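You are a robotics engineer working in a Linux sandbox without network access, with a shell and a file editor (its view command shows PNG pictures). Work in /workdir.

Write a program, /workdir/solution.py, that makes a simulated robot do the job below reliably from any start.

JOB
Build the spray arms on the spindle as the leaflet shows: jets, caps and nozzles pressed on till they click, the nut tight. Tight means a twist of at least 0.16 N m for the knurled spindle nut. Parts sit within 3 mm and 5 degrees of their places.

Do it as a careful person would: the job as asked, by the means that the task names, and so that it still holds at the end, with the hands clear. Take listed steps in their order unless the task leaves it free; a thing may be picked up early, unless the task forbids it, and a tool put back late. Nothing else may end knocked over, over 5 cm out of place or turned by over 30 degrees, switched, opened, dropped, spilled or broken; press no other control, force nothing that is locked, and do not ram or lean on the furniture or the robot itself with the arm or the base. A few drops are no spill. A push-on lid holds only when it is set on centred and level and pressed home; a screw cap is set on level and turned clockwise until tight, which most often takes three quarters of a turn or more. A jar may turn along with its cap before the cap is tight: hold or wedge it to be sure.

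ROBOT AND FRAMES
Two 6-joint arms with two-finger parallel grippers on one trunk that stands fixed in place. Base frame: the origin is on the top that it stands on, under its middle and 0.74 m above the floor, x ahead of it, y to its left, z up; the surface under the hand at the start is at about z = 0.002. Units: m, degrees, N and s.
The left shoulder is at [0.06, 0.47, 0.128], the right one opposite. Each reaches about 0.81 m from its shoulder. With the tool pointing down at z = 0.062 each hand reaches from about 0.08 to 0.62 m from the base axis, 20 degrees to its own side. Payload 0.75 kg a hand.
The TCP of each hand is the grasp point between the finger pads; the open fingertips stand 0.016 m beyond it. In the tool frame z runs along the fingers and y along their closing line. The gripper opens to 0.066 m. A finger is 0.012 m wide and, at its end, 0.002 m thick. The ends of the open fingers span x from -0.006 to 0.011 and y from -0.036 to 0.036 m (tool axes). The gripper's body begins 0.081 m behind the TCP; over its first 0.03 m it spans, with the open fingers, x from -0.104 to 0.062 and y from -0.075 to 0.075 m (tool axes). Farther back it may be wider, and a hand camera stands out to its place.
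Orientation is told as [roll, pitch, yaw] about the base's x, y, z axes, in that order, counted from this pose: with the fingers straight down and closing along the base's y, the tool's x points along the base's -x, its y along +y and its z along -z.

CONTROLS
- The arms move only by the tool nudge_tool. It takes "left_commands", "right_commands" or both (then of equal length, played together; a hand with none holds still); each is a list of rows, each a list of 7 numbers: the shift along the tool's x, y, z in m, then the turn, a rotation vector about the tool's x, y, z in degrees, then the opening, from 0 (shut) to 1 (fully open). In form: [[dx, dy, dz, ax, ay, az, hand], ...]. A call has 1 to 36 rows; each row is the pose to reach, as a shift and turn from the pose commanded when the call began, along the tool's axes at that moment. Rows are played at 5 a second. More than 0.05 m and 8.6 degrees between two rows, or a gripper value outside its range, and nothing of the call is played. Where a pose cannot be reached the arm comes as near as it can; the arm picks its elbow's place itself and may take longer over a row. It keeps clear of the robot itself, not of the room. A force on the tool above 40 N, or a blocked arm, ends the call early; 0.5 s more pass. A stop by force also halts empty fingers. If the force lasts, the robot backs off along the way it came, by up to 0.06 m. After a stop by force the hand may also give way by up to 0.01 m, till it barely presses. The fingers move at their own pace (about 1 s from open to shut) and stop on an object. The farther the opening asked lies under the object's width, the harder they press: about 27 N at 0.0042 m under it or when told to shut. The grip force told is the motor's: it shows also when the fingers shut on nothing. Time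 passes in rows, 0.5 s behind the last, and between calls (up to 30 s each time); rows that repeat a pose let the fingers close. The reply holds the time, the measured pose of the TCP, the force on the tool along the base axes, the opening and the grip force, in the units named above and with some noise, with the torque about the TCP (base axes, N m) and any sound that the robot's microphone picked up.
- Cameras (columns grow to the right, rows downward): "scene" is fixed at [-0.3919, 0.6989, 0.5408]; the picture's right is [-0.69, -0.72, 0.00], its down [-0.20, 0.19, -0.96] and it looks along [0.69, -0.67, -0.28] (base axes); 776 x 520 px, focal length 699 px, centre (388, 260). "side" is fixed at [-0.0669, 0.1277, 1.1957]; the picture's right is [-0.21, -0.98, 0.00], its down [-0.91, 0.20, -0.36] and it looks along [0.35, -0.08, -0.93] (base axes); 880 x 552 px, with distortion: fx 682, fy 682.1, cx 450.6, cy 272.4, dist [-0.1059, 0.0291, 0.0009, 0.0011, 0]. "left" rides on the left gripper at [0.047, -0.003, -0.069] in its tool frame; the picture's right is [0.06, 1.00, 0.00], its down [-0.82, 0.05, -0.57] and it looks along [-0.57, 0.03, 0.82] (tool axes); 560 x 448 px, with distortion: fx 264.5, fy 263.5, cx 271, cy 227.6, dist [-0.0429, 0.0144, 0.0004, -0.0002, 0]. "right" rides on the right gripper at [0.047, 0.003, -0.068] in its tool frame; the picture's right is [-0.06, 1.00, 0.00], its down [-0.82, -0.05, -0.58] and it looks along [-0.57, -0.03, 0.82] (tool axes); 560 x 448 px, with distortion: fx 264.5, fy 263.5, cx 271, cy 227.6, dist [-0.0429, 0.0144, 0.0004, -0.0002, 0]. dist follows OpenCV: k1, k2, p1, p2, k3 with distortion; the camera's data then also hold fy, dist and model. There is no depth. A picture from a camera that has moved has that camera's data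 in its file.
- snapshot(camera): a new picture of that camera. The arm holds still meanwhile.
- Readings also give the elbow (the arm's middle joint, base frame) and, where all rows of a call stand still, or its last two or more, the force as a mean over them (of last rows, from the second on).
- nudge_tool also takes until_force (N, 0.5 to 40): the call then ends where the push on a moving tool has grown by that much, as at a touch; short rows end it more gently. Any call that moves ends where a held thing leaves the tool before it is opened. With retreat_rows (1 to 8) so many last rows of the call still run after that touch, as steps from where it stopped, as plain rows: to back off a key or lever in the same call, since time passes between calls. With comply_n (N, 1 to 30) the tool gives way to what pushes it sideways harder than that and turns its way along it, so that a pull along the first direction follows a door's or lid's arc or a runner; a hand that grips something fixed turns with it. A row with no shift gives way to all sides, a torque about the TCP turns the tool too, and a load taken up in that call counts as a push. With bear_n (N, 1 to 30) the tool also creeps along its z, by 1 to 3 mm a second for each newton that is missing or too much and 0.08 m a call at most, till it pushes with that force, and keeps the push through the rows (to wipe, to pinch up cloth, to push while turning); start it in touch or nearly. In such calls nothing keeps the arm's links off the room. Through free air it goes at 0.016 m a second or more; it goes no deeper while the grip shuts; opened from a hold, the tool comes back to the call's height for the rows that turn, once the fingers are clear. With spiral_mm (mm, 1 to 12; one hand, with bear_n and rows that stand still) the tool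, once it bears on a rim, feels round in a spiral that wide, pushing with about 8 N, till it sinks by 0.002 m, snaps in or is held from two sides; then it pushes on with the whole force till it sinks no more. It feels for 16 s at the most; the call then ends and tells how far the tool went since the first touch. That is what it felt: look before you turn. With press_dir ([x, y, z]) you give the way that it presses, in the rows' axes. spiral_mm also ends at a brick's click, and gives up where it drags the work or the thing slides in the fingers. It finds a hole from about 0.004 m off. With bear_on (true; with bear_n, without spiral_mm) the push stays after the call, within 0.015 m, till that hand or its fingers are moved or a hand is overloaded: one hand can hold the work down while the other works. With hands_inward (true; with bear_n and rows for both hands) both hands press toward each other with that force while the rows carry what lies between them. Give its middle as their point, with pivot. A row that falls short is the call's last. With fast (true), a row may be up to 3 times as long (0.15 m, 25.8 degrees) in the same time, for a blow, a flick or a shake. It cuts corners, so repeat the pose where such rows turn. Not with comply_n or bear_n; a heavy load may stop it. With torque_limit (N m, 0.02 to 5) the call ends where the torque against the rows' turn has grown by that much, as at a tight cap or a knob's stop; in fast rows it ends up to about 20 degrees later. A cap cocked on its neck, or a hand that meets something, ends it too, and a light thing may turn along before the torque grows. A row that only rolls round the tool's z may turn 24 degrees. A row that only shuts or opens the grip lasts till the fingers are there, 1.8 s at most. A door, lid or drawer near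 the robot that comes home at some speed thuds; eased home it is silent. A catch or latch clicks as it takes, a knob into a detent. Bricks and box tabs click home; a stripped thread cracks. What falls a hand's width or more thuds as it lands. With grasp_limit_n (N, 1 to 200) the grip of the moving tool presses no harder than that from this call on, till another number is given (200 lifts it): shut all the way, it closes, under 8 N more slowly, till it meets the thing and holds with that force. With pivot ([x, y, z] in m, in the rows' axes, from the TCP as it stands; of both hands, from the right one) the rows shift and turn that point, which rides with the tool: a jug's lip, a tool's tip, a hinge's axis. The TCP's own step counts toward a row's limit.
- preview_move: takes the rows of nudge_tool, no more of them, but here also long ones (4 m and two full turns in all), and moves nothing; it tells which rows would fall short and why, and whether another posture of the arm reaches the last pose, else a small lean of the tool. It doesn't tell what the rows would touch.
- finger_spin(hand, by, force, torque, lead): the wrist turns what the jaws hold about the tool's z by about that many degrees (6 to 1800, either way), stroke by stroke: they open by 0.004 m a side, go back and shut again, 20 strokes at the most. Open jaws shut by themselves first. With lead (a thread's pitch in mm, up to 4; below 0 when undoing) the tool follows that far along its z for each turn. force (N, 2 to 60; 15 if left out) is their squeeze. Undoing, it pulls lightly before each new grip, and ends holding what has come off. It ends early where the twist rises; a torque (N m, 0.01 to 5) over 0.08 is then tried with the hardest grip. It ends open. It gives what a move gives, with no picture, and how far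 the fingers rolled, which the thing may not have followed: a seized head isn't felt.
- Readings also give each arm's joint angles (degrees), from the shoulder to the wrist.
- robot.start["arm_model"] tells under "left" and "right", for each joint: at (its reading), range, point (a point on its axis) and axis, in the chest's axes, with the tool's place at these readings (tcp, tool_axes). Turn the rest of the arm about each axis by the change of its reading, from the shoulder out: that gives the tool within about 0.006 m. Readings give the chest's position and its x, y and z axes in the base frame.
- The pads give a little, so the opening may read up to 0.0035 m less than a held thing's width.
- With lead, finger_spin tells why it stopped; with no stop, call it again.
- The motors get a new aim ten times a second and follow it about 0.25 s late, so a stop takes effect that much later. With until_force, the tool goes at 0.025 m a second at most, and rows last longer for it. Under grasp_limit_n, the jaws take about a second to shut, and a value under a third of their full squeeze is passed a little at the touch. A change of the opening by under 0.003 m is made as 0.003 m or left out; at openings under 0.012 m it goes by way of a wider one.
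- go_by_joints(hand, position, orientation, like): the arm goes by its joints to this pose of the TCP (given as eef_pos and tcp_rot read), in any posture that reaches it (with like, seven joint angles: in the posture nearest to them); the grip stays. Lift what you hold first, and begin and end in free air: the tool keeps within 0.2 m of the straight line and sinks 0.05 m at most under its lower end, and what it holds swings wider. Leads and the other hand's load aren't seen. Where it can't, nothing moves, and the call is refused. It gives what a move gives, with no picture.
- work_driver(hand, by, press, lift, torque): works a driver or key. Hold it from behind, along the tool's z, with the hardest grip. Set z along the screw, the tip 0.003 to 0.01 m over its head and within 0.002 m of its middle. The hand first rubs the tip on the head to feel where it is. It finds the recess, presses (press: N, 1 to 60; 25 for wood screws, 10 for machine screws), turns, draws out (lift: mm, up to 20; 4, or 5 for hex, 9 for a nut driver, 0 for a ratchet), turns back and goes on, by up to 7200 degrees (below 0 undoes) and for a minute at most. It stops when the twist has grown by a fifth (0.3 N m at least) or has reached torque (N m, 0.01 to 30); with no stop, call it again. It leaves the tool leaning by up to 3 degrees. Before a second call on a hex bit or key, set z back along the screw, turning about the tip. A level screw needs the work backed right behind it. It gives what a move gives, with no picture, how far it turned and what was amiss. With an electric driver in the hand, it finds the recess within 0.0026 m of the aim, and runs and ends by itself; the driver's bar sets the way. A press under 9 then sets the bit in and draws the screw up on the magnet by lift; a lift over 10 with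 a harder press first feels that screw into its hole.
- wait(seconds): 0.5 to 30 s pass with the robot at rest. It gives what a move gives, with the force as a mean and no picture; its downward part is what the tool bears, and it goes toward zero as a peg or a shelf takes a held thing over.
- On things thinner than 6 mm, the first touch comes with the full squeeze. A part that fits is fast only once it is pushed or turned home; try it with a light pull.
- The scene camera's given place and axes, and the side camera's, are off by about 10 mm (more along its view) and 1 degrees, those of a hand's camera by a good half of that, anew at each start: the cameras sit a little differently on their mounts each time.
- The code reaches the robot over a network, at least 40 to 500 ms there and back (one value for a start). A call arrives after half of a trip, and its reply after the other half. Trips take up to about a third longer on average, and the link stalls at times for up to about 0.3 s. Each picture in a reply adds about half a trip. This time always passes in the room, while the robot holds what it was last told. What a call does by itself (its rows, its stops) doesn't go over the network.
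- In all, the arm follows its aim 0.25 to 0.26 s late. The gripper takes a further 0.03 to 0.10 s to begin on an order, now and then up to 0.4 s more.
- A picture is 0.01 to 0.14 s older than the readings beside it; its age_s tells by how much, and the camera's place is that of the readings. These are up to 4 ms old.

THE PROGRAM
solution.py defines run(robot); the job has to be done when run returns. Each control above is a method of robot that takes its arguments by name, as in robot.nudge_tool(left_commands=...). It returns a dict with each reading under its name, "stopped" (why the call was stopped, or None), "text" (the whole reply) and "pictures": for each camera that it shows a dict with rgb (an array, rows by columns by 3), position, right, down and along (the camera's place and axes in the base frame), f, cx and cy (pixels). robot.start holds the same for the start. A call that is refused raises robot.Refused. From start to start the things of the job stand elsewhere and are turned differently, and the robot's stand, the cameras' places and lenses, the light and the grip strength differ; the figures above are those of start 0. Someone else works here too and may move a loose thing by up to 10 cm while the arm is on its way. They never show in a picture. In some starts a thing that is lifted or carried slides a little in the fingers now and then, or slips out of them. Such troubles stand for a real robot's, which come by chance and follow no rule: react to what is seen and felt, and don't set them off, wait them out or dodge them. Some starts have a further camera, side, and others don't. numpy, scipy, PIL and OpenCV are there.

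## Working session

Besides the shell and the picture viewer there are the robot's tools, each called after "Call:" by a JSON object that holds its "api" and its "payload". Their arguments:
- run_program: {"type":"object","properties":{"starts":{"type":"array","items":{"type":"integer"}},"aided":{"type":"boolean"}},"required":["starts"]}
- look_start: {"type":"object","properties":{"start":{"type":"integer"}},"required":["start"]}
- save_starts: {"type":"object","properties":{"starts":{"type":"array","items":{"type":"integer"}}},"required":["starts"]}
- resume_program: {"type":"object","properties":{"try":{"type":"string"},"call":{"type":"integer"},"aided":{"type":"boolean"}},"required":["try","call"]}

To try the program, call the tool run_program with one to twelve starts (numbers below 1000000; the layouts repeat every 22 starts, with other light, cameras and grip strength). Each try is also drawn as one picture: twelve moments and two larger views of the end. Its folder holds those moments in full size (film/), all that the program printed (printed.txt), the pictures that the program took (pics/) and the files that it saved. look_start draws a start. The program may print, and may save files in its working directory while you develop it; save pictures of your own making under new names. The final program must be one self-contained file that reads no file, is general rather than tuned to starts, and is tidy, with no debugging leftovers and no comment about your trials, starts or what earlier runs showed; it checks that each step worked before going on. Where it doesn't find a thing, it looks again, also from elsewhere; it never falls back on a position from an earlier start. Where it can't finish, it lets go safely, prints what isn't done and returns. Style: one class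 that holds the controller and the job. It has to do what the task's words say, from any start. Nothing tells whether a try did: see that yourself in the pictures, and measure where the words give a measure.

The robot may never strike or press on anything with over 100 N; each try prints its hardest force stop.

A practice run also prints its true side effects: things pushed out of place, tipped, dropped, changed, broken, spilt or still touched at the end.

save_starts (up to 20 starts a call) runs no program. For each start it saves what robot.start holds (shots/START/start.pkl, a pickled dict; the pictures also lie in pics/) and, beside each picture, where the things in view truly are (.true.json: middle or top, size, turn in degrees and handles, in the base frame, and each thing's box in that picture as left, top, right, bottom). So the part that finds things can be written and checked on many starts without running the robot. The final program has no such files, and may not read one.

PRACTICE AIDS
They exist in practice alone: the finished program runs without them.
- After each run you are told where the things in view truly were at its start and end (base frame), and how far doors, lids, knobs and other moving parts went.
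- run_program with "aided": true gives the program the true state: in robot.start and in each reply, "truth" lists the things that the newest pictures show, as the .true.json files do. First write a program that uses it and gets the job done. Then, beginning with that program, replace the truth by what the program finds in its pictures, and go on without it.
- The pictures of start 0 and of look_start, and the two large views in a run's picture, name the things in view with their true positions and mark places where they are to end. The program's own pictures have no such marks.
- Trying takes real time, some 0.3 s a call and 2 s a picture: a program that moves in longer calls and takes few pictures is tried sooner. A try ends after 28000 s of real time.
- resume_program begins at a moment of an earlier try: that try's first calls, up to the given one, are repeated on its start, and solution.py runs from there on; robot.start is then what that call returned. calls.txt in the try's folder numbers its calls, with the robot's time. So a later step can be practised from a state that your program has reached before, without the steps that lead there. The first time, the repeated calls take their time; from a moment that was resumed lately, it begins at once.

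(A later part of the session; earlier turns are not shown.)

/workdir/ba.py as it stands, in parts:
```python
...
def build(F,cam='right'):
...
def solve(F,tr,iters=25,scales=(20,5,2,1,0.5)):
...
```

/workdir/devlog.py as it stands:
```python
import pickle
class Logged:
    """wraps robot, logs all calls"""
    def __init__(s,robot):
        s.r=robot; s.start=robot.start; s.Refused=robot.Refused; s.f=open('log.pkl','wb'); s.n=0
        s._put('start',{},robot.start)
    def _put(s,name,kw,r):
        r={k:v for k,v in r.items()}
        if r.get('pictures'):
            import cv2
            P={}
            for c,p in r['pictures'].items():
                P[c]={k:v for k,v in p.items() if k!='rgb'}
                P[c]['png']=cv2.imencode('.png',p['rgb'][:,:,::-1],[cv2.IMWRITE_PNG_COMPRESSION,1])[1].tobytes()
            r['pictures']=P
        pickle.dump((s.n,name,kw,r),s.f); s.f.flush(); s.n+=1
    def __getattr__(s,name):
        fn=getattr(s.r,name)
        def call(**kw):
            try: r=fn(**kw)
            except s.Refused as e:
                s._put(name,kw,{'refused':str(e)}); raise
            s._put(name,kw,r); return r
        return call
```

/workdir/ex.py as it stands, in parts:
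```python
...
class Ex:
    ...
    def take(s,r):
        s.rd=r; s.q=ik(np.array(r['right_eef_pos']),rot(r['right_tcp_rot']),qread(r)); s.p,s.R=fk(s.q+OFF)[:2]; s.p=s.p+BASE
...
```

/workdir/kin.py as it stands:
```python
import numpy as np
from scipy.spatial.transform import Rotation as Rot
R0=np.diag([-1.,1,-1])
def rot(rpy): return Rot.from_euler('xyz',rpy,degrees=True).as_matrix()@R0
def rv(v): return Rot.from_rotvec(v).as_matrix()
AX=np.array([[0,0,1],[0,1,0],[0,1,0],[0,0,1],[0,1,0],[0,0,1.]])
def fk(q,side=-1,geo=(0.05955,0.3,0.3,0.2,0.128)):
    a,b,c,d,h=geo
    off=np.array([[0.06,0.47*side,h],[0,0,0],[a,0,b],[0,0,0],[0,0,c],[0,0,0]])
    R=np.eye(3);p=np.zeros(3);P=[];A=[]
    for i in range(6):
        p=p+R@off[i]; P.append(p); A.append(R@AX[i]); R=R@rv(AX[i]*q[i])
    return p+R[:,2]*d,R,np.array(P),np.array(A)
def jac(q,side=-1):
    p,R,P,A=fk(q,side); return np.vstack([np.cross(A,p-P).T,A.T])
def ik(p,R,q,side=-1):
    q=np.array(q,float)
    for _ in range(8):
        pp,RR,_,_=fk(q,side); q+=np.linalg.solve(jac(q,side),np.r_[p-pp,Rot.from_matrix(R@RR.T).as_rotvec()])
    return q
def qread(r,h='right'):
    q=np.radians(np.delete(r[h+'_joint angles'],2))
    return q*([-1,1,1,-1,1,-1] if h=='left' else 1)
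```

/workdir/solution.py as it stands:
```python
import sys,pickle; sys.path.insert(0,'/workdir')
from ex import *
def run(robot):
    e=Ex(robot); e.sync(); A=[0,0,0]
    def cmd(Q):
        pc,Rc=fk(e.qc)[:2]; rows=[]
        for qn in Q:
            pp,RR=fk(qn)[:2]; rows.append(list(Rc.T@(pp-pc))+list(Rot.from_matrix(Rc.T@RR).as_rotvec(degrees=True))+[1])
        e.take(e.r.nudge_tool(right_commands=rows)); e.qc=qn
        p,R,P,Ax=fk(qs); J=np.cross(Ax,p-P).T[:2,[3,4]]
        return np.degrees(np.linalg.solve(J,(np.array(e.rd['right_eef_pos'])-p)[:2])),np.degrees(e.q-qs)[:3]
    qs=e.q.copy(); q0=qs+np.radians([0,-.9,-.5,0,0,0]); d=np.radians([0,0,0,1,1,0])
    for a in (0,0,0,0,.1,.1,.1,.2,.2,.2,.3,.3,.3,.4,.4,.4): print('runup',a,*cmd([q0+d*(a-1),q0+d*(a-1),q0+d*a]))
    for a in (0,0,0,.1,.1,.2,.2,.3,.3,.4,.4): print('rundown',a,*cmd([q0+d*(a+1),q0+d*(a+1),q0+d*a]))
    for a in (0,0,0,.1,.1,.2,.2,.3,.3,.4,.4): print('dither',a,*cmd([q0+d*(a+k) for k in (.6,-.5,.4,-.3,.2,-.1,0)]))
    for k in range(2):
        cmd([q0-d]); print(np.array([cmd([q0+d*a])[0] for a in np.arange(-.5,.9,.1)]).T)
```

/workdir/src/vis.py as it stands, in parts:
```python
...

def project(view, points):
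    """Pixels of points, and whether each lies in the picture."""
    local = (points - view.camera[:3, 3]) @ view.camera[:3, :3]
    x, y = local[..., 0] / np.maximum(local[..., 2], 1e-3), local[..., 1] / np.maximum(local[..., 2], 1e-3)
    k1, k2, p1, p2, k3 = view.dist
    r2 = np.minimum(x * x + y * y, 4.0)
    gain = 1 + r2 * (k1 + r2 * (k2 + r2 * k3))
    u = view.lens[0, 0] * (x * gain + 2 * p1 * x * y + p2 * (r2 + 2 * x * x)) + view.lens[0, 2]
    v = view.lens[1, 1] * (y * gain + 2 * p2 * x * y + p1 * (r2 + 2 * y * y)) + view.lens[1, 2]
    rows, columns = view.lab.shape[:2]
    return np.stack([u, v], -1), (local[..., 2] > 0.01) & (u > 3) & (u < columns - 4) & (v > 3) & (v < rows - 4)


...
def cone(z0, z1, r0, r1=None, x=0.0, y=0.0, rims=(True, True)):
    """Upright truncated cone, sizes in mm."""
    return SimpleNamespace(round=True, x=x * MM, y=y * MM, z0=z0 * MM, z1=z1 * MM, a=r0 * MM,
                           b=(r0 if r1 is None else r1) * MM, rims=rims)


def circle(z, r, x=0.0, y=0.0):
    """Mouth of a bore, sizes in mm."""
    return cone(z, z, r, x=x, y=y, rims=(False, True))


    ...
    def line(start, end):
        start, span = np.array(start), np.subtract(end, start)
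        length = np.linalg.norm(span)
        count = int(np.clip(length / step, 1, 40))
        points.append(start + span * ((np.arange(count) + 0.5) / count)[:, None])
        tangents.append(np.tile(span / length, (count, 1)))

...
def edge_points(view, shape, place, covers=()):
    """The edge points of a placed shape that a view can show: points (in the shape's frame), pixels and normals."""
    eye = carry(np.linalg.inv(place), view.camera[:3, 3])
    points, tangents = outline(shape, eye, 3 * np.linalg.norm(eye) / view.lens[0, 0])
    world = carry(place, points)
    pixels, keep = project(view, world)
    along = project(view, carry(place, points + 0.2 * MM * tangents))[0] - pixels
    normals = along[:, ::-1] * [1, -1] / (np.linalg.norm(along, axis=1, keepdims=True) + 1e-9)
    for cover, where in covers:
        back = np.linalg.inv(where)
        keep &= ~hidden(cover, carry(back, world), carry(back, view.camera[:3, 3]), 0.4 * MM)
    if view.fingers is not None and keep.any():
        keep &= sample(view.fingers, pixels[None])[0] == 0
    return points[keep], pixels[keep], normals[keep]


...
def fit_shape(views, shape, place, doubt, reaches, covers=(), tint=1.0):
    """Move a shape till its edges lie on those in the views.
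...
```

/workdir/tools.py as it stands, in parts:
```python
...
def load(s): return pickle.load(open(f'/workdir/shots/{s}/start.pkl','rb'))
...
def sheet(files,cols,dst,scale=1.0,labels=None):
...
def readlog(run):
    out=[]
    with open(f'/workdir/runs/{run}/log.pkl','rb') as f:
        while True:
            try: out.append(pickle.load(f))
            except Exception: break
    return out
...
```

```bash
cd /workdir
cd src; python3 - <<'EOF'
s=open('vis.py').read()
i=s.index('def project')
open('3_vision.py','w').write('\n\n# ---------------------------------------------------------------- fitting shapes to pictures\n\n'+s[i:])
EOF
cat > 1_head.py <<'EOF'
"""Builds the dishwasher's spray arms on their spindle, with the right hand and its camera."""
from types import SimpleNamespace

import cv2
import numpy as np
from scipy import sparse
from scipy.spatial.transform import Rotation

MM, DEG = 0.001, np.pi / 180
UP = np.array([0.0, 0.0, 1.0])


class Trouble(Exception):
    """A step has not worked."""


# ---------------------------------------------------------------- poses

def turn(vector):
    """Rotation matrix of a rotation vector (rad)."""
    return cv2.Rodrigues(np.array(vector, float))[0]


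def turn_vector(rotation):
    return Rotation.from_matrix(rotation).as_rotvec()


def pose(position=(0, 0, 0), rotation=None):
    """4 x 4 pose."""
    result = np.eye(4)
    result[:3, 3] = position
    if rotation is not None:
        result[:3, :3] = rotation
    return result


def carry(frame, points):
    """Points given in a frame, told in that frame's parent."""
    return np.asarray(points) @ frame[:3, :3].T + frame[:3, 3]


def inverse(frame):
    return pose(-frame[:3, :3].T @ frame[:3, 3], frame[:3, :3].T)


def lifted(frame, height):
    return pose(height * UP) @ frame


def heading(frame):
    """Turn of a frame about the vertical, by its y axis."""
    return np.arctan2(-frame[0, 1], frame[1, 1])


def wrapped(angle, period=2 * np.pi):
    return (angle + period / 2) % period - period / 2


def flat_distance(a, b):
    return np.hypot(a[0] - b[0], a[1] - b[1])
EOF
cat > 2_arm.py <<'EOF'


# ---------------------------------------------------------------- the right arm

SHOULDER = np.array([0.06, -0.47, 0.128])
ELBOW_SET, UPPER_ARM, FOREARM, HAND = 0.05955, 0.3, 0.3, 0.2
LINKS = np.array([SHOULDER, [0, 0, 0], [ELBOW_SET, 0, UPPER_ARM], [0, 0, 0], [0, 0, FOREARM], [0, 0, 0]])
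JOINT_AXES = np.array([[0, 0, 1], [0, 1, 0], [0, 1, 0], [0, 0, 1], [0, 1, 0], [0, 0, 1.0]])
JOINT_RANGE = np.array([[-170, -95, 24, -160, 12, -170], [170, 67, 174, 160, 122, 170]]) * DEG
DOWNWARD = np.diag([-1.0, 1.0, -1.0])
TIPS = np.array([4, 0, 17]) * MM  # the point between the fingers' ends, in the tool frame
FULL_OPENING = 66 * MM


def chain(joints):
    """The tool's pose, and a point and the direction of each joint's axis."""
    rotation, position, points, axes = np.eye(3), np.zeros(3), [], []
    for link, axis, angle in zip(LINKS, JOINT_AXES, joints):
        position = position + rotation @ link
        points.append(position)
        axes.append(rotation @ axis)
        rotation = rotation @ turn(axis * angle)
    return pose(position + HAND * rotation[:, 2], rotation), np.array(points), np.array(axes)


def joint_angles(tool):
    """The joint angles that give a pose of the tool, elbow up; beyond the reach, those of the stretched arm."""
    x, y, z = tool[:3, 3] - HAND * tool[:3, 2] - SHOULDER
    upper, span, slope = np.hypot(ELBOW_SET, UPPER_ARM), np.linalg.norm([x, y, z]), np.arctan2(np.hypot(x, y), z)
    at_shoulder = np.arccos(np.clip((upper ** 2 + span ** 2 - FOREARM ** 2) / (2 * upper * span), -1, 1))
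    at_wrist = np.arccos(np.clip((FOREARM ** 2 + span ** 2 - upper ** 2) / (2 * FOREARM * span), -1, 1))
    waist, shoulder = np.arctan2(y, x), slope - at_shoulder - np.arctan2(ELBOW_SET, UPPER_ARM)
    wrist = (turn(waist * UP) @ turn([0, slope + at_wrist, 0])).T @ tool[:3, :3]
    return np.array([waist, shoulder, slope + at_wrist - shoulder, np.arctan2(wrist[1, 2], wrist[0, 2]),
                     np.arccos(np.clip(wrist[2, 2], -1, 1)), np.arctan2(wrist[2, 1], -wrist[2, 0])])


def own_weight(joints):
    """The torque (N m) that the arm's weight puts on each joint."""
    tool, points, axes = chain(joints)
    torque = np.zeros(6)
    for last, middle, mass in ((1, (points[1] + points[2]) / 2, 0.8), (2, (points[2] + points[4]) / 2, 0.75),
                               (5, points[4] + 0.08 * tool[:3, 2], 0.7)):
        arms = middle - points[:last + 1]
        torque[:last + 1] += 9.8 * mass * (axes[:last + 1, 1] * arms[:, 0] - axes[:last + 1, 0] * arms[:, 1])
    return torque


def point_slopes(joints, point):
    """How a point of the tool moves with each joint: 3 x 6."""
    tool, points, axes = chain(joints)
    return np.cross(axes, carry(tool, point) - points).T


def hand_pose(tips, yaw=0.0, lean=0.0):
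    """The tool with its fingers' ends at a point; lean tips the fingers away from the camera's side."""
    rotation = turn(yaw * UP) @ turn([0, -lean, 0]) @ DOWNWARD
    return pose(tips - rotation @ TIPS, rotation)
EOF
cat > 6_control.py <<'EOF'


# ---------------------------------------------------------------- controller and job

class Builder:
    """Drives the right arm, finds the parts with its camera and builds them up."""

    def __init__(self, robot):
        self.robot = robot
        self.offsets, self.flex = np.zeros(6), np.zeros(6)
        self.lags = np.array([[-0.15, 0.0, -0.8, -0.2, -0.25, -0.15], [0.15, -0.1, -0.2, 0.2, 0.25, 0.15]]) * DEG
        self.opening = FULL_OPENING
        self.clicks = 0
        self.note(robot.start)
        self.told_mount = inverse(self.tool) @ self.told_camera(robot.start["pictures"]["right"])
        self.mount = self.told_mount
        self.aim = self.joints

    # ------------------------------------------------------------ state of the arm

    def note(self, reply):
        """Take in the readings of a reply."""
        rotation = Rotation.from_euler("xyz", reply["right_tcp_rot"], degrees=True).as_matrix() @ DOWNWARD
        self.joints = joint_angles(pose(reply["right_eef_pos"], rotation))
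        self.width = reply["right_gripper_width"]
        self.clicks += sum("click" in line for line in reply["text"].splitlines() if line.startswith("heard"))
        self.reply = reply

    def true_pose(self, joints):
        return chain(joints + self.offsets + self.flex * own_weight(joints))[0]

    def joints_for(self, tool):
        joints = joint_angles(tool) - self.offsets
        return joints - self.flex * own_weight(joints)

    def reaches(self, tool):
        joints = self.joints_for(tool)
        return np.all(joints > JOINT_RANGE[0]) and np.all(joints < JOINT_RANGE[1])

    @property
    def tool(self):
        return self.true_pose(self.joints)

    @property
    def tips(self):
        return carry(self.tool, TIPS)

    def friction_band(self, joints):
        """How far a joint's aim has to lead for the joint to turn backward, and forward."""
        band = self.lags.copy()
        band[0, 1] -= 0.28 * DEG * own_weight(joints)[1]
        return band

    # ------------------------------------------------------------ moving

    def play(self, aims):
        """Lead the motors through these joint aims; False if the robot stopped the move."""
        for first in range(0, len(aims), 36):
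            back = inverse(chain(self.aim)[0])
            steps = [back @ chain(aim)[0] for aim in aims[first:first + 36]]
            rows = [[*step[:3, 3], *turn_vector(step[:3, :3]) / DEG, self.opening / FULL_OPENING] for step in steps]
            self.note(self.robot.nudge_tool(right_commands=np.array(rows).tolist()))
            self.aim = aims[first:first + 36][-1]
            if self.reply["stopped"]:
                self.relax()
                return False
        return True

    def relax(self):
        """Set the motors' aim anew, so that the arm rests where it is."""
        self.aim = self.joints + self.friction_band(self.joints).mean(0)
        tool = chain(self.aim)[0]
        angles = Rotation.from_matrix(tool[:3, :3] @ DOWNWARD).as_euler("xyz", degrees=True)
        self.note(self.robot.go_by_joints(hand="right", position=tool[:3, 3].tolist(), orientation=angles.tolist()))

    def path(self, start, goal, pace):
        """Joint angles that take the fingers' ends along a straight line, easing in and out."""
        first, last = self.joints_for(start), self.joints_for(goal)
        ends = carry(start, TIPS), carry(goal, TIPS)
        swing = max(np.abs(last - first).max(), np.linalg.norm(turn_vector(start[:3, :3].T @ goal[:3, :3])))
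        count = int(1.25 * max(np.linalg.norm(ends[1] - ends[0]) / pace, swing / (7 * DEG))) + 1
        shares = np.arange(1, count + 1) / count
        result = []
        for share in shares - np.sin(2 * np.pi * shares) / (10 * np.pi):
            rotation = self.true_pose(first + share * (last - first))[:3, :3]
            result.append(self.joints_for(pose(ends[0] + share * (ends[1] - ends[0]) - rotation @ TIPS, rotation)))
        return result

    def move(self, *goals, pace=30 * MM):
        """Go through poses of the tool, leading each joint by what its friction and load take."""
        lead, joints, aims = self.aim - self.joints, self.joints, []
        for start, goal in zip((self.tool,) + goals, goals):
            for ahead in self.path(start, goal, pace):
                change, band = ahead - joints, self.friction_band(ahead)
                lead = lead + np.clip(np.abs(change) / (0.05 * DEG), 0, 1) * (np.where(change > 0, band[1], band[0]) - lead)
                joints = ahead
                aims.append(joints + lead)
        if not self.play(aims):
            raise Trouble("the hand met something")
        for joint in np.flatnonzero(np.abs(change) > 0.3 * DEG):
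            self.lags[int(change[joint] > 0), joint] += 0.1 * np.clip(joints[joint] - self.joints[joint], -0.5 * DEG, 0.5 * DEG)

    def settle(self, goal, within=1.5 * MM, pace=10 * MM):
        """Move, and correct till the fingers' ends are that near their goal."""
        for _ in range(5):
            self.move(goal, pace=pace)
            if np.linalg.norm(self.tips - carry(goal, TIPS)) < within:
                return

    def trim(self, point, goal, within):
        """Bring a point of the tool over a goal with the wrist alone, shaking its joints free of their friction."""
        for _ in range(10):
            gap = (goal - carry(self.tool, point))[:2]
            if np.linalg.norm(gap) < within:
                return True
            slopes = point_slopes(self.joints, point)[:2, 3:5]
            change = np.linalg.solve(slopes, gap)
            loose = np.r_[0, 0, 0, np.abs(change) * np.linalg.norm(slopes, axis=0) > 0.6 * within, 0]
            middle = self.joints + self.friction_band(self.joints).mean(0) + np.r_[0, 0, 0, change, 0]
            rest = np.where(loose, middle, self.aim)
            rest[[0, 2]] = middle[[0, 2]]
            rest[1] = min(self.aim[1], self.joints[1] + self.friction_band(self.joints)[1, 1] - 0.4 * DEG)
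            self.play([rest + loose * swing * DEG for swing in (0.55, -0.45, 0.35, -0.27, 0.19, -0.1, 0)])
        return False

    def set_fingers(self, opening):
        self.opening = min(opening, FULL_OPENING)
        self.play([self.aim])

    # ------------------------------------------------------------ looking

    @staticmethod
    def told_camera(picture):
        axes = np.array([picture["right"], picture["down"], picture["along"]]).T
        return pose(picture["position"], Rotation.from_matrix(axes).as_matrix())

    def look(self):
        """A view through the hand's camera."""
        picture = self.robot.snapshot(camera="right")["pictures"]["right"]
        self.joints = joint_angles(self.told_camera(picture) @ inverse(self.told_mount))
        rgb = np.ascontiguousarray(picture["rgb"])
        lens = np.array([[picture["f"], 0, picture["cx"]], [0, picture.get("fy", picture["f"]), picture["cy"]], [0, 0, 1]])
        view = SimpleNamespace(rgb=rgb, lab=cv2.cvtColor(rgb.astype(np.float32) / 255, cv2.COLOR_RGB2Lab), lens=lens,
                               dist=np.array(picture.get("dist", np.zeros(5)), float), joints=self.joints,
                               camera=self.tool @ self.mount)
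        view.fingers = finger_mask(view, self.mount, self.width)
        return view

    def from_hand(self, view):
        """The view, told in the tool's frame."""
        return SimpleNamespace(**{**vars(view), "camera": self.mount, "fingers": None})
EOF
cat >> 3_vision.py <<'EOF'


def finger_mask(view, mount, width):
    """Where the fingers cover a view."""
    mask = np.zeros(view.rgb.shape[:2], np.uint8)
    corners = np.array([[-1, 0, 17], [9.5, 0, 17], [9.5, 2, 17], [23, 19, -38], [30, 70, -45], [-40, 70, -66], [-14, 4, -66]])
    for side in (-1, 1):
        local = carry(inverse(mount), (corners * MM + [0, width / 2, 0]) * [1, side, 1])
        cv2.fillPoly(mask, [np.int32((local / local[:, 2:]) @ view.lens[:2].T)], 255)
    return cv2.dilate(mask, np.ones((9, 9), np.uint8))
EOF
sed -i 's/np.linalg.inv(/inverse(/g' 3_vision.py
cd ..; cat > build.sh <<'EOF'
cd /workdir; cat src/[1-9]_*.py > core.py
EOF
sh build.sh
cat > dev.py <<'EOF'
import sys; sys.path.insert(0,'/workdir')
from core import *
from devlog import Logged
np.set_printoptions(precision=2,suppress=True,linewidth=200)
x0=np.array([0.349,-0.149,0.416,-0.948,-0.81,-1.48,7.646,-1.82,-3.281,-0.197,0.136,0.367,0.025,0.025,-0.001])
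B0=np.array([1.287,1.422,2.2])*MM  # truth = calibrated + B0
def cal0(b):
    b.offsets=x0[:6]*DEG; b.flex=np.array([0,.025,.025,0,0,0])*DEG
    b.mount=pose(np.array([47.646,2.767,-67.492])*MM+x0[6:9]*MM,turn(x0[9:12]*DEG)@turn(np.array([-26.752,-28.661,90.225])*DEG))
def where(b,name,p,cam='right'):
    T=[t for t in b.robot.snapshot(camera=cam).get('truth',[]) if t['name']==name]
    if not T: print('   not seen',name); return
    t=min(T,key=lambda t:flat_distance(t['centre'],p)); print('   TRUE',name,t['centre'],t['yaw'],t['tilt'],t['foot_top_z']); return t
def show(n,p): print('  ',n,p[:3,3]*1000,turn_vector(p[:3,:3])/DEG)
def extra(b): return [l[:100] for l in b.reply['text'].split('\n') if not l.startswith(('left','right_','chest','clock','right joints'))]
EOF
python3 -c "
from dev import *
import kin,pickle
r=pickle.load(open('shots/0/start.pkl','rb'))
class R: start=r
b=Builder(R); print(b.joints/DEG,r['right_joint angles'],own_weight(b.joints)); show('m',b.told_mount); cal0(b); print((b.joints_for(b.tool)-b.joints)/DEG)
v=SimpleNamespace(rgb=r['pictures']['right']['rgb'],lens=np.array([[264.5,0,271],[0,263.5,227.6],[0,0,1]]))
m=finger_mask(v,b.mount,.066); im=v.rgb[:,:,::-1].copy(); im[m>0]=im[m>0]//2+[0,0,100]; cv2.imwrite('tmp/a.png',im)
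"
```

```text
[ 17.83 -10.33  83.15  -0.07 107.93  17.81] [17.8, -10.3, 0.0, 83.2, 0.0, 107.9, 17.7] [ 0.    3.1   3.01  0.   -0.01  0.  ]
   m [ 47.73   2.45 -67.34] [-26.79 -28.64  90.18]
[ 0. -0. -0. -0.  0. -0.]
```

```bash
cd /workdir; python3 - <<'EOF'
s=open('src/6_control.py').read()
s=s.replace('''            gap = (goal - carry(self.tool, point))[:2]
            if np.linalg.norm(gap) < within:''','''            gap = self.miss(point, goal)
            if np.linalg.norm(gap) < within:''')
s=s.replace('''    def trim(self''','''    def miss(self, point, goal):
        """By how much a point of the tool would miss a goal if the shoulder alone lowered it."""
        gap, arc = goal - carry(self.tool, point), point_slopes(self.joints, point)[:, 1]
        return (gap - arc * gap[2] / arc[2])[:2]

    def trim(self''')
s=s.replace('''    def set_fingers''','''    def sink(self, depth):
        """Lower the hand with the shoulder alone, so that it keeps its line; returns how far the aim now lies deeper."""
        lever, free = -point_slopes(self.joints, TIPS)[2, 1], self.friction_band(self.joints)[1, 1]
        aim = self.aim.copy()
        aim[1] = max(aim[1], self.joints[1] + free - 0.15 * DEG) + depth / lever
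        self.play([aim, aim])
        return (self.aim[1] - self.joints[1] - free) * lever

    def bear(self, force):
        """Push straight down with about that force (N), each joint taking its share."""
        torque = -force * point_slopes(self.joints, TIPS)[2]
        band = self.friction_band(self.joints)
        aim = self.joints + band.mean(0) + torque / STIFFNESS
        aim[1] += (band[1, 1] - band[0, 1]) / 2
        self.play([(self.aim + aim) / 2, aim, aim])

    def set_fingers''')
open('src/6_control.py','w').write(s)
s=open('src/2_arm.py').read()
s=s.replace("DOWNWARD =","STIFFNESS = np.array([150.0, 265.0, 227.0, 30.0, 37.0, 10.0])  # N m / rad\nDOWNWARD =")
open('src/2_arm.py','w').write(s)
EOF
sh build.sh
cat > exp.py <<'EOF'
from dev import *
def stubs(h0,h1,L): return [s for y,r,m in L for k in(-1,1) for s in (cone(h0,h1-1.5,r,y=k*y),circle(h1,m,y=k*y))]
WL=((48,4.1,2.3),(80,4.1,2.3),(112,4.1,2.3),(146,5.7,4.3)); RL=((54.7,3.3,1.6),(99.4,3.3,1.6))
WASH=[box(0,16.8,13.5,162),cone(0,26,21.5)]+stubs(16.8,26,WL); WM=[circle(26,m,y=k*y) for y,r,m in WL for k in(-1,1)]
RINSE=[box(0,13.3,7.7,115),cone(0,29.5,17.5)]+stubs(13.3,21,RL); RM=[circle(21,m,y=k*y) for y,r,m in RL for k in(-1,1)]
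JET=[cone(0,11,8.45,rims=(1,0)),cone(11,18,8.45,5.4,rims=(0,1))]
SH={'flushing cap':[cone(0,14.5,10.9),cone(14.5,17,10.9,9.55,rims=(0,1))],'drive jet':JET,'wash jet':JET,'rinse nozzle':[cone(0,9,7,rims=(1,0)),cone(9,17,7,4,rims=(0,1))],
 'bearing ring':[cone(0,12,16.8),circle(12,6.2)],'thrust washer':[cone(0,9,14.9),circle(9,6.2)],'spacer sleeve':[cone(0,22,11.8),circle(22,6.8)],'wash arm':WASH,'rinse arm':RINSE}
def D(a,b,c,d,e,f): return np.array([a*MM,b*MM,c*MM,d*DEG,e*DEG,f*DEG])
def over(b,p,z,yaw=0,high=0.19):
    t=b.tips; b.move(hand_pose(np.r_[t[:2],high],heading(b.tool)),hand_pose(np.r_[p[:2],high],yaw),hand_pose(np.r_[p[:2],z],yaw))
def pick(b,name,p,up=0.003,z=0.0,high=.19,yaw=0,op=None,lean=0):
    sh=SH[name]; p=np.r_[np.array(p)-B0[:2],z]; b.opening=op or sh[0].a*2+0.02; over(b,p,0.05,0,high); t=where(b,name,p); p[:2]=np.array(t['centre'][:2])-B0[:2]
    P=pose(p,turn(yaw*UP)); V=[]
    for h in (0.04,0.022+up,up):
        b.settle(hand_pose(P[:3,3]+h*UP,heading(P) if 'arm' in name else yaw,lean),1.0*MM if h==up else 2*MM); V.append(b.look())
        P,s=fit_shape(V,sh,P,D(2,2,1,.1,.1,2 if 'arm' in name else .01),(4,2,1.5))
    show(f'part {s:.2f}',P); b.set_fingers(0); H=inverse(b.tool)@P; H[1,3]=0; show('hand0',H)
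    b.move(lifted(b.tool,0.04)); H=held(b,name,H,b.look()); return H
def held(b,name,H,v):
    H,s=fit_shape([b.from_hand(v)],SH[name],H,D(1,1,.5,1,3,.01),(4,2,1.5)); print('   held',round(s,2),H[:3,3]*1000,H[:3,2]/DEG); return H
def armfit(b,V,shape,mouths,W,covers):
    W,s=fit_shape(V,shape,W,D(1.5,1.5,1,.3,.3,2),(5,3,1.5),covers); W2,s2=fit_shape(V,mouths,W,D(1,1,.7,.2,.2,.5),(2,1.5),list(covers)+[(shape,W)]); return W2,(round(s,2),round(s2,2))
def push(b,name,H,W,y,off=(0,0),high=.19,rinse=False,yaw=0):
    shape,mouths,top=(RINSE,RM,.021) if rinse else (WASH,WM,.026)
    def goal(h): return hand_pose(carry(W,[0,y,top])+h*UP,yaw)@pose(TIPS-H[:3,3])
    over(b,carry(W,[0,y,0]),carry(goal(.025),TIPS)[2],yaw,high); V=[]
    for h in (.025,.012,.005):
        b.settle(goal(h),1.5*MM); V.append(b.look()); H=held(b,name,H,V[-1]); W,s=armfit(b,V[-1:],shape,mouths,W,[(SH[name],b.tool@H)]); print('   stub',s,carry(W,[0,y,top])*1000,heading(W)/DEG)
    W,s=armfit(b,V,shape,mouths,W,[]); T=carry(W,[0,y,top]); print('   all ',s,T*1000); T0=T; T=T+np.r_[off,0]*MM; f=H[:3,3]
    def st(): return (carry(b.tool,f)-T0)*1000
    for k in range(10):
        if st()[2]>1.5: n=b.robot.n; ok=b.trim(f,T,.3*MM); print('   trim',ok,b.robot.n-n,st())
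        lag=b.sink(2.5*MM); print('   sink',st(),'lag %.1f'%(lag*1000),b.reply['right_ft_force'][2],extra(b))
        if lag>4*MM or st()[2]<-6: break
    H=held(b,name,H,b.look()); f=H[:3,3]
    if st()[2]<-2:
        c=b.clicks
        for F in (6,10,14,18,22,26,30):
            b.bear(F); print('   bear',F,st(),b.reply['right_ft_force'],extra(b))
            if b.clicks>c: break
        H=held(b,name,H,b.look()); b.bear(-2); b.set_fingers(SH[name][0].a*2+.006); b.move(lifted(b.tool,.03)); b.look(); where(b,name,T); return W,None
    b.move(lifted(b.tool,.02)); return W,H
EOF
cat > solution.py <<'EOF'
import sys; sys.path.insert(0,'/workdir')
from exp import *
def run(robot):
    b=Builder(Logged(robot)); cal0(b); b.relax(); W=pose([.3412,-.2315,.0524],turn(-.6*DEG*UP))
    for name,p,y,z in (('flushing cap',[.281,-.062],.146,0),('drive jet',[.211,-.075],.112,-.002),('wash jet',[.303,-.006],.048,0)):
        print(name); H=pick(b,name,p,z=z); W,H=push(b,name,H,W,y)
        if H is not None: return
EOF
```

```text
(no output)
```

Call:
{"api": "resume_program", "payload": {"try": "008_start0", "call": 75, "aided": true}}

```text
start 0: the program crashed; ended at 70 s after 0 calls; force stops 0; side effects: none; picture: runs/014_start0/film.png
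truly, at the start (base frame, m): bearing ring middle [0.211, -0.231, 0.007], turned -126.0 degrees; wash arm middle [0.475, -0.066, 0.015], turned -91.0 degrees; spacer sleeve middle [0.293, -0.477, 0.013], turned -52.0 degrees; bearing ring middle [0.238, -0.326, 0.008], turned 7.0 degrees; rinse arm middle [0.475, -0.368, 0.017], turned -92.0 degrees; thrust washer middle [0.236, -0.405, 0.007], turned 174.0 degrees; drive jet middle [0.211, -0.075, 0.009], turned 97.0 degrees; wash jet middle [0.394, -0.095, 0.011], turned 148.0 degrees; wash jet middle [0.303, -0.006, 0.011], turned -33.0 degrees; wash jet middle [0.419, -0.028, 0.011], turned 136.0 degrees; wash jet middle [0.421, -0.24, 0.011], turned 100.0 degrees; drive jet middle [0.357, 0.043, 0.011], turned 156.0 degrees; flushing cap middle [0.422, -0.303, 0.01], turned -104.0 degrees; flushing cap middle [0.281, -0.062, 0.01], turned -111.0 degrees; rinse nozzle middle [0.249, -0.512, 0.011], turned -17.0 degrees; rinse nozzle middle [0.163, -0.159, 0.009], turned 106.0 degrees
truly, at the end (base frame, m): bearing ring middle [0.211, -0.231, 0.007], turned -126.0 degrees; wash arm middle [0.342, -0.23, 0.067], turned -91.0 degrees; spacer sleeve middle [0.293, -0.477, 0.013], turned -52.0 degrees; bearing ring middle [0.342, -0.23, 0.048], turned 0.0 degrees; rinse arm middle [0.475, -0.368, 0.017], turned -92.0 degrees; thrust washer middle [0.236, -0.405, 0.007], turned 174.0 degrees; drive jet middle [0.211, -0.075, 0.009], turned 97.0 degrees; wash jet middle [0.394, -0.095, 0.011], turned 148.0 degrees; wash jet middle [0.303, -0.006, 0.011], turned -33.0 degrees; wash jet middle [0.419, -0.028, 0.011], turned 136.0 degrees; wash jet middle [0.421, -0.24, 0.011], turned 100.0 degrees; drive jet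 middle [0.357, 0.043, 0.011], turned 156.0 degrees; flushing cap middle [0.422, -0.303, 0.01], turned -104.0 degrees; flushing cap middle [0.281, -0.062, 0.01], turned -111.0 degrees; rinse nozzle middle [0.249, -0.512, 0.011], turned -17.0 degrees; rinse nozzle middle [0.163, -0.159, 0.009], turned 106.0 degrees
Traceback (most recent call last):
  File "solution.py", line 4, in run
    b=Builder(Logged(robot)); cal0(b); b.relax(); W=pose([.3412,-.2315,.0524],turn(-.6*DEG*UP))
  File "/workdir/core.py", line 314, in __init__
    self.told_mount = inverse(self.tool) @ self.told_camera(robot.start["pictures"]["right"])
                                                            ~~~~~~~~~~~~~~~~~~~~~~~^^^^^^^^^
KeyError: 'right'
```

```bash
cd /workdir; cat runs/014*/printed.txt | cut -c1-170
```

```text
Traceback (most recent call last):
  File "solution.py", line 4, in run
    b=Builder(Logged(robot)); cal0(b); b.relax(); W=pose([.3412,-.2315,.0524],turn(-.6*DEG*UP))
  File "/workdir/core.py", line 314, in __init__
    self.told_mount = inverse(self.tool) @ self.told_camera(robot.start["pictures"]["right"])
                                                            ~~~~~~~~~~~~~~~~~~~~~~~^^^^^^^^^
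KeyError: 'right'
```

```bash
cd /workdir; sed -i 's/self.told_camera(robot.start\["pictures"\]\["right"\])/self.told_camera(robot.snapshot(camera="right")["pictures"]["right"])/' src/6_control.py; sh build.sh
```

```text
(no output)
```

Call:
{"api": "resume_program", "payload": {"try": "008_start0", "call": 75, "aided": true}}

```text
start 0: the program ran to its end; ended at 229 s after 137 calls; force stops 0; side effects: none; picture: runs/015_start0/film.png
truly, at the start (base frame, m): bearing ring middle [0.211, -0.231, 0.007], turned -126.0 degrees; wash arm middle [0.475, -0.066, 0.015], turned -91.0 degrees; spacer sleeve middle [0.293, -0.477, 0.013], turned -52.0 degrees; bearing ring middle [0.238, -0.326, 0.008], turned 7.0 degrees; rinse arm middle [0.475, -0.368, 0.017], turned -92.0 degrees; thrust washer middle [0.236, -0.405, 0.007], turned 174.0 degrees; drive jet middle [0.211, -0.075, 0.009], turned 97.0 degrees; wash jet middle [0.394, -0.095, 0.011], turned 148.0 degrees; wash jet middle [0.303, -0.006, 0.011], turned -33.0 degrees; wash jet middle [0.419, -0.028, 0.011], turned 136.0 degrees; wash jet middle [0.421, -0.24, 0.011], turned 100.0 degrees; drive jet middle [0.357, 0.043, 0.011], turned 156.0 degrees; flushing cap middle [0.422, -0.303, 0.01], turned -104.0 degrees; flushing cap middle [0.281, -0.062, 0.01], turned -111.0 degrees; rinse nozzle middle [0.249, -0.512, 0.011], turned -17.0 degrees; rinse nozzle middle [0.163, -0.159, 0.009], turned 106.0 degrees
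truly, at the end (base frame, m): bearing ring middle [0.211, -0.231, 0.007], turned -126.0 degrees; wash arm middle [0.342, -0.23, 0.067], turned -91.0 degrees; spacer sleeve middle [0.293, -0.477, 0.013], turned -52.0 degrees; bearing ring middle [0.342, -0.23, 0.048], turned 0.0 degrees; rinse arm middle [0.475, -0.368, 0.017], turned -92.0 degrees; thrust washer middle [0.236, -0.405, 0.007], turned 174.0 degrees; drive jet middle [0.344, -0.118, 0.081], turned 102.0 degrees; wash jet middle [0.394, -0.095, 0.011], turned 148.0 degrees; wash jet middle [0.343, -0.182, 0.081], turned -32.0 degrees; wash jet middle [0.419, -0.028, 0.011], turned 136.0 degrees; drive jet middle [0.357, 0.043, 0.011], turned 156.0 degrees; flushing cap middle [0.422, -0.303, 0.01], turned -104.0 degrees; flushing cap middle [0.345, -0.084, 0.08], turned -111.0 degrees; rinse nozzle middle [0.249, -0.512, 0.011], turned -17.0 degrees; rinse nozzle middle [0.163, -0.159, 0.009], turned 106.0 degrees; rinse nozzle middle [0.289, -0.369, 0.011], turned 53.0 degrees
]
   trim True 1 [0.1  0.27 2.91]
   sink [ 0.02 -0.    1.62] lag -0.5 3.2 []
   trim True 0 [ 0.02 -0.    1.62]
   sink [-0.42 -0.04  0.02] lag 1.0 3.3 []
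   sink [ 0.17  0.22 -2.17] lag 1.2 3.9 []
   sink [-0.68 -0.47 -5.95] lag -0.1 1.2 []
   sink [-0.45 -0.13 -6.05] lag 2.6 6.3 []
   held 0.62 [ 3.76 -0.37 19.74] [ -1.98  -0.55 -57.26]
   bear 6 [ 0.07  0.23 -6.39] [-7.0, -6.7, 9.9] []
   bear 10 [-0.37  0.06 -7.18] [-5.9, -7.0, 12.2] ['heard: snap']
   bear 14 [-0.33  0.13 -7.18] [-5.0, -5.6, 17.3] []
   bear 18 [-0.3   0.11 -7.38] [-0.2, -0.8, 23.3] []
   bear 22 [-0.18  0.19 -9.77] [1.5, 1.3, 24.2] []
   bear 26 [ -0.18   0.29 -10.07] [-3.1, -4.4, 30.1] []
   bear 30 [ -0.18   0.29 -10.17] [-0.1, -0.3, 36.9] []
   held 0.63 [ 2.65 -0.31 19.73] [ -3.16  -0.6  -57.21]
   TRUE drive jet [0.344, -0.118, 0.081] 102.0 0 [0.072, 0.09]
wash jet
   TRUE wash jet [0.303, -0.006, 0.011] -33.0 0 [0.002, 0.02]
   part 0.69 [302.16  -6.45   1.18] [-0.02  0.05 -0.  ]
   hand0 [ 4.87  0.   22.62] [  -0.13 -179.82   -0.11]
   held 0.65 [ 4.62 -0.29 22.78] [ -1.75   0.57 -57.27]
   held 0.64 [ 4.51 -0.32 23.01] [ -1.24   1.1  -57.27]
   stub (np.float64(0.58), np.float64(0.68)) [ 342.43 -182.84   77.35] -1.005504378262556
   held 0.65 [ 4.44 -0.35 23.14] [ -1.25   1.16 -57.27]
   stub (np.float64(0.48), np.float64(0.54)) [ 342.51 -182.72   76.93] -1.0588226065374866
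   held 0.65 [ 4.37 -0.35 23.29] [ -1.29   1.16 -57.27]
   stub (np.float64(0.44), np.float64(0.48)) [ 342.41 -182.82   77.2 ] -1.0331313990515736
   all  (np.float64(0.47), np.float64(0.5)) [ 342.41 -182.82   77.26]
   trim True 2 [0.49 0.34 4.92]
   sink [0.4  0.65 3.23] lag -0.9 -0.7 []
   trim True 3 [0.06 0.48 3.64]
   sink [-0.08  0.47  2.75] lag 0.8 3.3 []
   trim True 2 [0.02 0.12 2.85]
   sink [0.21 0.68 0.95] lag -0.4 0.9 []
   sink [0.31 0.78 0.65] lag 1.8 4.3 []
   sink [ 0.02  0.21 -3.61] lag 0.3 0.5 []
   sink [-0.01  0.14 -6.29] lag -0.9 -0.2 []
   held 0.75 [ 4.33 -0.36 23.47] [ -1.45   1.   -57.27]
   bear 6 [ 0.32  0.57 -6.77] [-1.8, -1.7, 11.3] []
   bear 10 [ 0.42  0.67 -6.87] [-0.1, -0.7, 17.6] []
   bear 14 [ 0.42  0.67 -6.97] [-1.4, -1.2, 20.0] []
   bear 18 [ 0.22 -0.08 -7.96] [0.7, 0.6, 22.6] ['heard: snap']
   bear 22 [ 0.04 -0.18 -9.76] [-0.3, -0.5, 26.6] []
   bear 26 [ 0.04 -0.18 -9.86] [-2.1, -2.0, 31.5] []
   bear 30 [ 0.04 -0.18 -9.86] [-4.3, -2.7, 36.5] []
   held 0.75 [ 3.59 -0.34 23.43] [ -1.42   0.17 -57.28]
   TRUE wash jet [0.343, -0.182, 0.081] -32.0 0 [0.072, 0.09]
```

```bash
cd /workdir
head -42 runs/015*/printed.txt | cut -c1-130 | sed 's/np.float64//g'; tail -1 runs/015*/calls.txt; grep -n nudge runs/015*/calls.txt | tail -1
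```

```text
flushing cap
   TRUE flushing cap [0.281, -0.062, 0.01] -111.0 0 [0.002, 0.019]
   part 0.88 [280.59 -62.62   0.36] [-0.01 -0.01 -0.  ]
   hand0 [ 3.77  0.   19.97] [  0.06 179.99   0.16]
   held 0.8 [ 3.65 -0.43 19.93] [ -0.11   0.12 -57.3 ]
   held 0.8 [ 3.69 -0.46 19.85] [ -0.29   0.19 -57.29]
   stub ((0.66), (1.0)) [342.56 -85.37  77.71] -0.5307787567051853
   held 0.81 [ 3.68 -0.47 19.8 ] [ -0.13   0.24 -57.3 ]
   stub ((0.7), (1.0)) [342.56 -85.12  77.96] -0.47535922764357763
   held 0.82 [ 3.74 -0.46 19.76] [ -0.14   0.22 -57.3 ]
   stub ((0.69), (1.0)) [342.82 -85.02  77.68] -0.5249102675027163
   all  ((0.59), (0.79)) [342.57 -85.24  77.88]
   trim True 1 [0.16 0.17 3.41]
   sink [0.22 0.09 1.52] lag -0.9 1.0 []
   trim True 0 [0.22 0.09 1.52]
   sink [-0.12 -0.18 -0.18] lag 0.2 2.2 []
   sink [-0.16 -0.36 -2.07] lag 0.8 4.0 []
   sink [ 0.05 -0.14 -5.76] lag -0.5 0.7 []
   sink [-0.19 -0.42 -7.25] lag 0.5 2.6 []
   held 0.79 [ 3.74 -0.44 19.72] [ -0.04   0.18 -57.3 ]
   bear 6 [ 0.04 -0.07 -7.52] [-5.8, -7.2, 9.0] []
   bear 10 [ 0.17  0.01 -7.62] [-3.1, -3.7, 13.7] []
   bear 14 [ 0.2   0.06 -8.71] [2.7, 1.5, 19.8] ['heard: snap']
   bear 18 [ 0.24  0.37 -9.02] [1.6, 0.5, 25.1] []
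   bear 22 [  0.1    0.39 -10.71] [-0.8, -0.8, 25.7] []
   bear 26 [  0.09   0.49 -11.11] [0.0, 1.3, 33.1] []
   bear 30 [  0.26   0.57 -11.21] [-0.6, -0.8, 37.7] []
   held 0.67 [ 3.05 -0.46 18.62] [  0.21   0.17 -57.3 ]
   TRUE flushing cap [0.344, -0.084, 0.08] -111.0 0 [0.072, 0.089]
drive jet
   TRUE drive jet [0.211, -0.075, 0.009] 97.0 0 [0.0, 0.018]
   part 0.67 [210.17 -75.84   0.16] [-0.02  0.04 -0.  ]
   hand0 [ 3.82  0.   19.42] [ -0.21 179.9   -0.38]
   held 0.59 [ 3.92 -0.38 19.42] [ -2.12  -0.15 -57.26]
   held 0.6 [ 3.86 -0.33 19.5 ] [ -1.88  -0.35 -57.26]
   stub ((0.57), (0.71)) [ 343.34 -119.2    77.14] -0.8410712135323914
   held 0.6 [ 3.82 -0.34 19.55] [ -1.9   -0.49 -57.26]
   stub ((0.56), (0.67)) [ 343.32 -119.19   77.03] -0.8537384509077027
   held 0.63 [ 3.79 -0.3  19.61] [ -1.88  -0.52 -57.26]
   stub ((0.55), (0.67)) [ 343.4  -119.07   77.14] -0.7720971329384297
   all  ((0.54), (0.57)) [ 343.25 -119.14   77.26]
   trim True 1 [0.14 0.42 4.4 ]
212 228.9 s snapshot
210:210 228.3 s nudge_tool
```

```bash
cd /workdir; sed -i 's/"click" in line/"snap" in line or "click" in line/' src/6_control.py; sh build.sh
python3 - <<'EOF'
s=open('exp.py').read()
s=s.replace("return W2,(round(s,2),round(s2,2))","return W2,'%.2f %.2f'%(s,s2)")
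s=s.replace("H=held(b,name,H,b.look()); return H","H=held(b,name,H,b.look()); b.move(lifted(b.tool,.02)); return H")
s=s.replace("D(1,1,.5,1,3,.01)","D(1,1,.5,1,3,1 if 'arm' in name else .01)")
s+='''
S=np.array([.3412,-.2315,0])
def thread(b,name,H,seat,yaw=0):
    def goal(z): return pose(S+z*UP,turn(yaw*UP))@inverse(H)
    t=b.tips; b.move(lifted(b.tool,.2-t[2]),goal(.195)); b.look(); b.settle(goal(.170),.8*MM); H=held(b,name,H,b.look()); b.settle(goal(.169),.8*MM)
    for z in (.158,.145,seat+.004):
        b.move(goal(z),pace=.008); print('   at',(carry(b.tool,H[:3,3])-S)*1000,z,b.reply['right_ft_force'][2])
        if z<seat+.005: break
    b.look(); b.set_fingers(b.width+.014); b.move(lifted(b.tool,.19-b.tips[2])); print(extra(b)); b.look(); where(b,name,S)
'''
open('exp.py','w').write(s)
EOF
cat > solution.py <<'EOF'
import sys; sys.path.insert(0,'/workdir')
from exp import *
def run(robot):
    b=Builder(Logged(robot)); cal0(b); b.opening=b.width; b.relax()
    H=pick(b,'spacer sleeve',[.293,-.477],up=.006); thread(b,'spacer sleeve',H,.078)
    H=pick(b,'bearing ring',[.211,-.231],up=.003,z=-.001); thread(b,'bearing ring',H,.100)
    H=pick(b,'rinse arm',[.475,-.368],up=.017,yaw=-2*DEG,op=.055,lean=12*DEG); thread(b,'rinse arm',H,.112,90*DEG)
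    b.opening=.066; over(b,np.array([.42,-.52]),.06); b.look(); b.move(hand_pose(np.array([.42,-.52,.04]),0)); b.look();  b.move(hand_pose(np.array([.42,-.52,.04]),70*DEG)); b.look(); b.move(hand_pose(np.array([.42,-.52,.04]),-70*DEG)); b.look(); b.move(hand_pose(np.array([.42,-.52,.1]),0))
EOF
```

```text
(no output)
```

Call:
{"api": "resume_program", "payload": {"try": "015_start0", "call": 210, "aided": true}}

```text
start 0: the program ran to its end; ended at 358 s after 105 calls; force stops 0; side effects: none; picture: runs/016_start0/film.png
truly, at the start (base frame, m): bearing ring middle [0.211, -0.231, 0.007], turned -126.0 degrees; wash arm middle [0.475, -0.066, 0.015], turned -91.0 degrees; spacer sleeve middle [0.293, -0.477, 0.013], turned -52.0 degrees; bearing ring middle [0.238, -0.326, 0.008], turned 7.0 degrees; rinse arm middle [0.475, -0.368, 0.017], turned -92.0 degrees; thrust washer middle [0.236, -0.405, 0.007], turned 174.0 degrees; drive jet middle [0.211, -0.075, 0.009], turned 97.0 degrees; wash jet middle [0.394, -0.095, 0.011], turned 148.0 degrees; wash jet middle [0.303, -0.006, 0.011], turned -33.0 degrees; wash jet middle [0.419, -0.028, 0.011], turned 136.0 degrees; wash jet middle [0.421, -0.24, 0.011], turned 100.0 degrees; drive jet middle [0.357, 0.043, 0.011], turned 156.0 degrees; flushing cap middle [0.422, -0.303, 0.01], turned -104.0 degrees; flushing cap middle [0.281, -0.062, 0.01], turned -111.0 degrees; rinse nozzle middle [0.249, -0.512, 0.011], turned -17.0 degrees; rinse nozzle middle [0.163, -0.159, 0.009], turned 106.0 degrees
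truly, at the end (base frame, m): bearing ring middle [0.342, -0.23, 0.108], turned -126.0 degrees; wash arm middle [0.342, -0.23, 0.067], turned -91.0 degrees; spacer sleeve middle [0.342, -0.23, 0.091], turned -51.0 degrees; bearing ring middle [0.342, -0.23, 0.048], turned 0.0 degrees; rinse arm middle [0.342, -0.23, 0.129], turned 0.0 degrees; thrust washer middle [0.236, -0.405, 0.007], turned 174.0 degrees; drive jet middle [0.344, -0.118, 0.081], turned 102.0 degrees; wash jet middle [0.394, -0.095, 0.011], turned 148.0 degrees; wash jet middle [0.343, -0.182, 0.081], turned -31.0 degrees; wash jet middle [0.419, -0.028, 0.011], turned 136.0 degrees; drive jet middle [0.357, 0.043, 0.011], turned 156.0 degrees; flushing cap middle [0.344, -0.084, 0.08], turned -109.0 degrees; rinse nozzle middle [0.249, -0.512, 0.011], turned -17.0 degrees; rinse nozzle middle [0.163, -0.159, 0.009], turned 106.0 degrees; rinse nozzle middle [0.289, -0.369, 0.011], turned 53.0 degrees; rinse nozzle middle [0.389, -0.442, 0.011], turned -51.0 degrees
   TRUE spacer sleeve [0.293, -0.477, 0.013] -52.0 0 [0.002, 0.024]
   part 0.63 [ 293.22 -477.75   -1.27] [-0.03  0.   -0.  ]
   hand0 [ 4.41  0.   23.12] [  -0.33 -179.78    0.08]
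   held 0.63 [ 4.49 -0.3  22.85] [  0.41   0.97 -57.29]
   held 0.69 [ 4.51 -0.41 22.78] [  0.47   1.2  -57.28]
   at [  0.34  -0.44 157.65] 0.158 4.3
   at [  0.96   0.74 144.86] 0.145 4.8
   at [ 0.19  0.52 82.31] 0.082 4.7
[]
   TRUE spacer sleeve [0.342, -0.23, 0.091] -51.0 0 [0.08, 0.102]
   TRUE bearing ring [0.211, -0.231, 0.007] -126.0 4 [0.0, 0.015]
   part 0.59 [ 210.59 -231.45   -0.34] [-0.01 -0.08 -0.  ]
   hand0 [ 4.83  0.   20.12] [  -0.19 -179.89    0.34]
   held 0.85 [ 4.45 -0.22 20.  ] [  3.84  -0.44 -57.17]
   held 0.83 [ 4.4  -0.25 19.98] [  4.3   -0.44 -57.13]
   at [  0.7    0.5  157.62] 0.158 4.6
   at [  0.05  -0.17 144.63] 0.145 4.4
   at [ -0.03  -0.06 103.72] 0.10400000000000001 5.2
[]
   TRUE bearing ring [0.342, -0.23, 0.108] -126.0 0 [0.102, 0.114]
   TRUE rinse arm [0.475, -0.368, 0.017] -92.0 0 [0.002, 0.032]
   part 0.61 [ 473.94 -368.56   -0.4 ] [-0.34  0.15 -2.32]
   hand0 [ 8.34  0.   34.01] [  -0.04 -167.87   -0.77]
   held 0.59 [ 8.33 -0.45 33.86] [-12.97   0.43 -55.81]
   held 0.57 [ 8.53 -0.45 33.45] [-12.9    0.41 -55.82]
   at [ -0.48  -0.22 157.38] 0.158 2.6
   at [  1.16  -0.8  144.11] 0.145 3.4
   at [  1.07  -0.44 116.07] 0.116 3.4
[]
   TRUE rinse arm [0.342, -0.23, 0.129] 0.0 0 [0.114, 0.144]
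```

```bash
cd /workdir; grep nudge runs/016*/calls.txt | tail -1; python3 -c "
from tools import *
L=readlog('016_start0')
ims=[(n,rgb(r['pictures']['right'])[:,:,::-1]) for n,name,kw,r in L if r.get('pictures') and 'right' in r['pictures']]
print([n for n,i in ims])
ims=[ims[k] for k in (5,-10,-8,-7,-6,-4,-3,-2,-1)]
sheet([i for n,i in ims],3,'tmp/a.png',1,[n for n,i in ims])
"
```

```text
315 357.5 s nudge_tool
[1, 4, 6, 8, 11, 14, 17, 21, 30, 33, 34, 36, 38, 40, 42, 45, 48, 52, 59, 62, 63, 65, 67, 69, 72, 75, 78, 83, 92, 95, 96, 98, 100, 102, 104]
```

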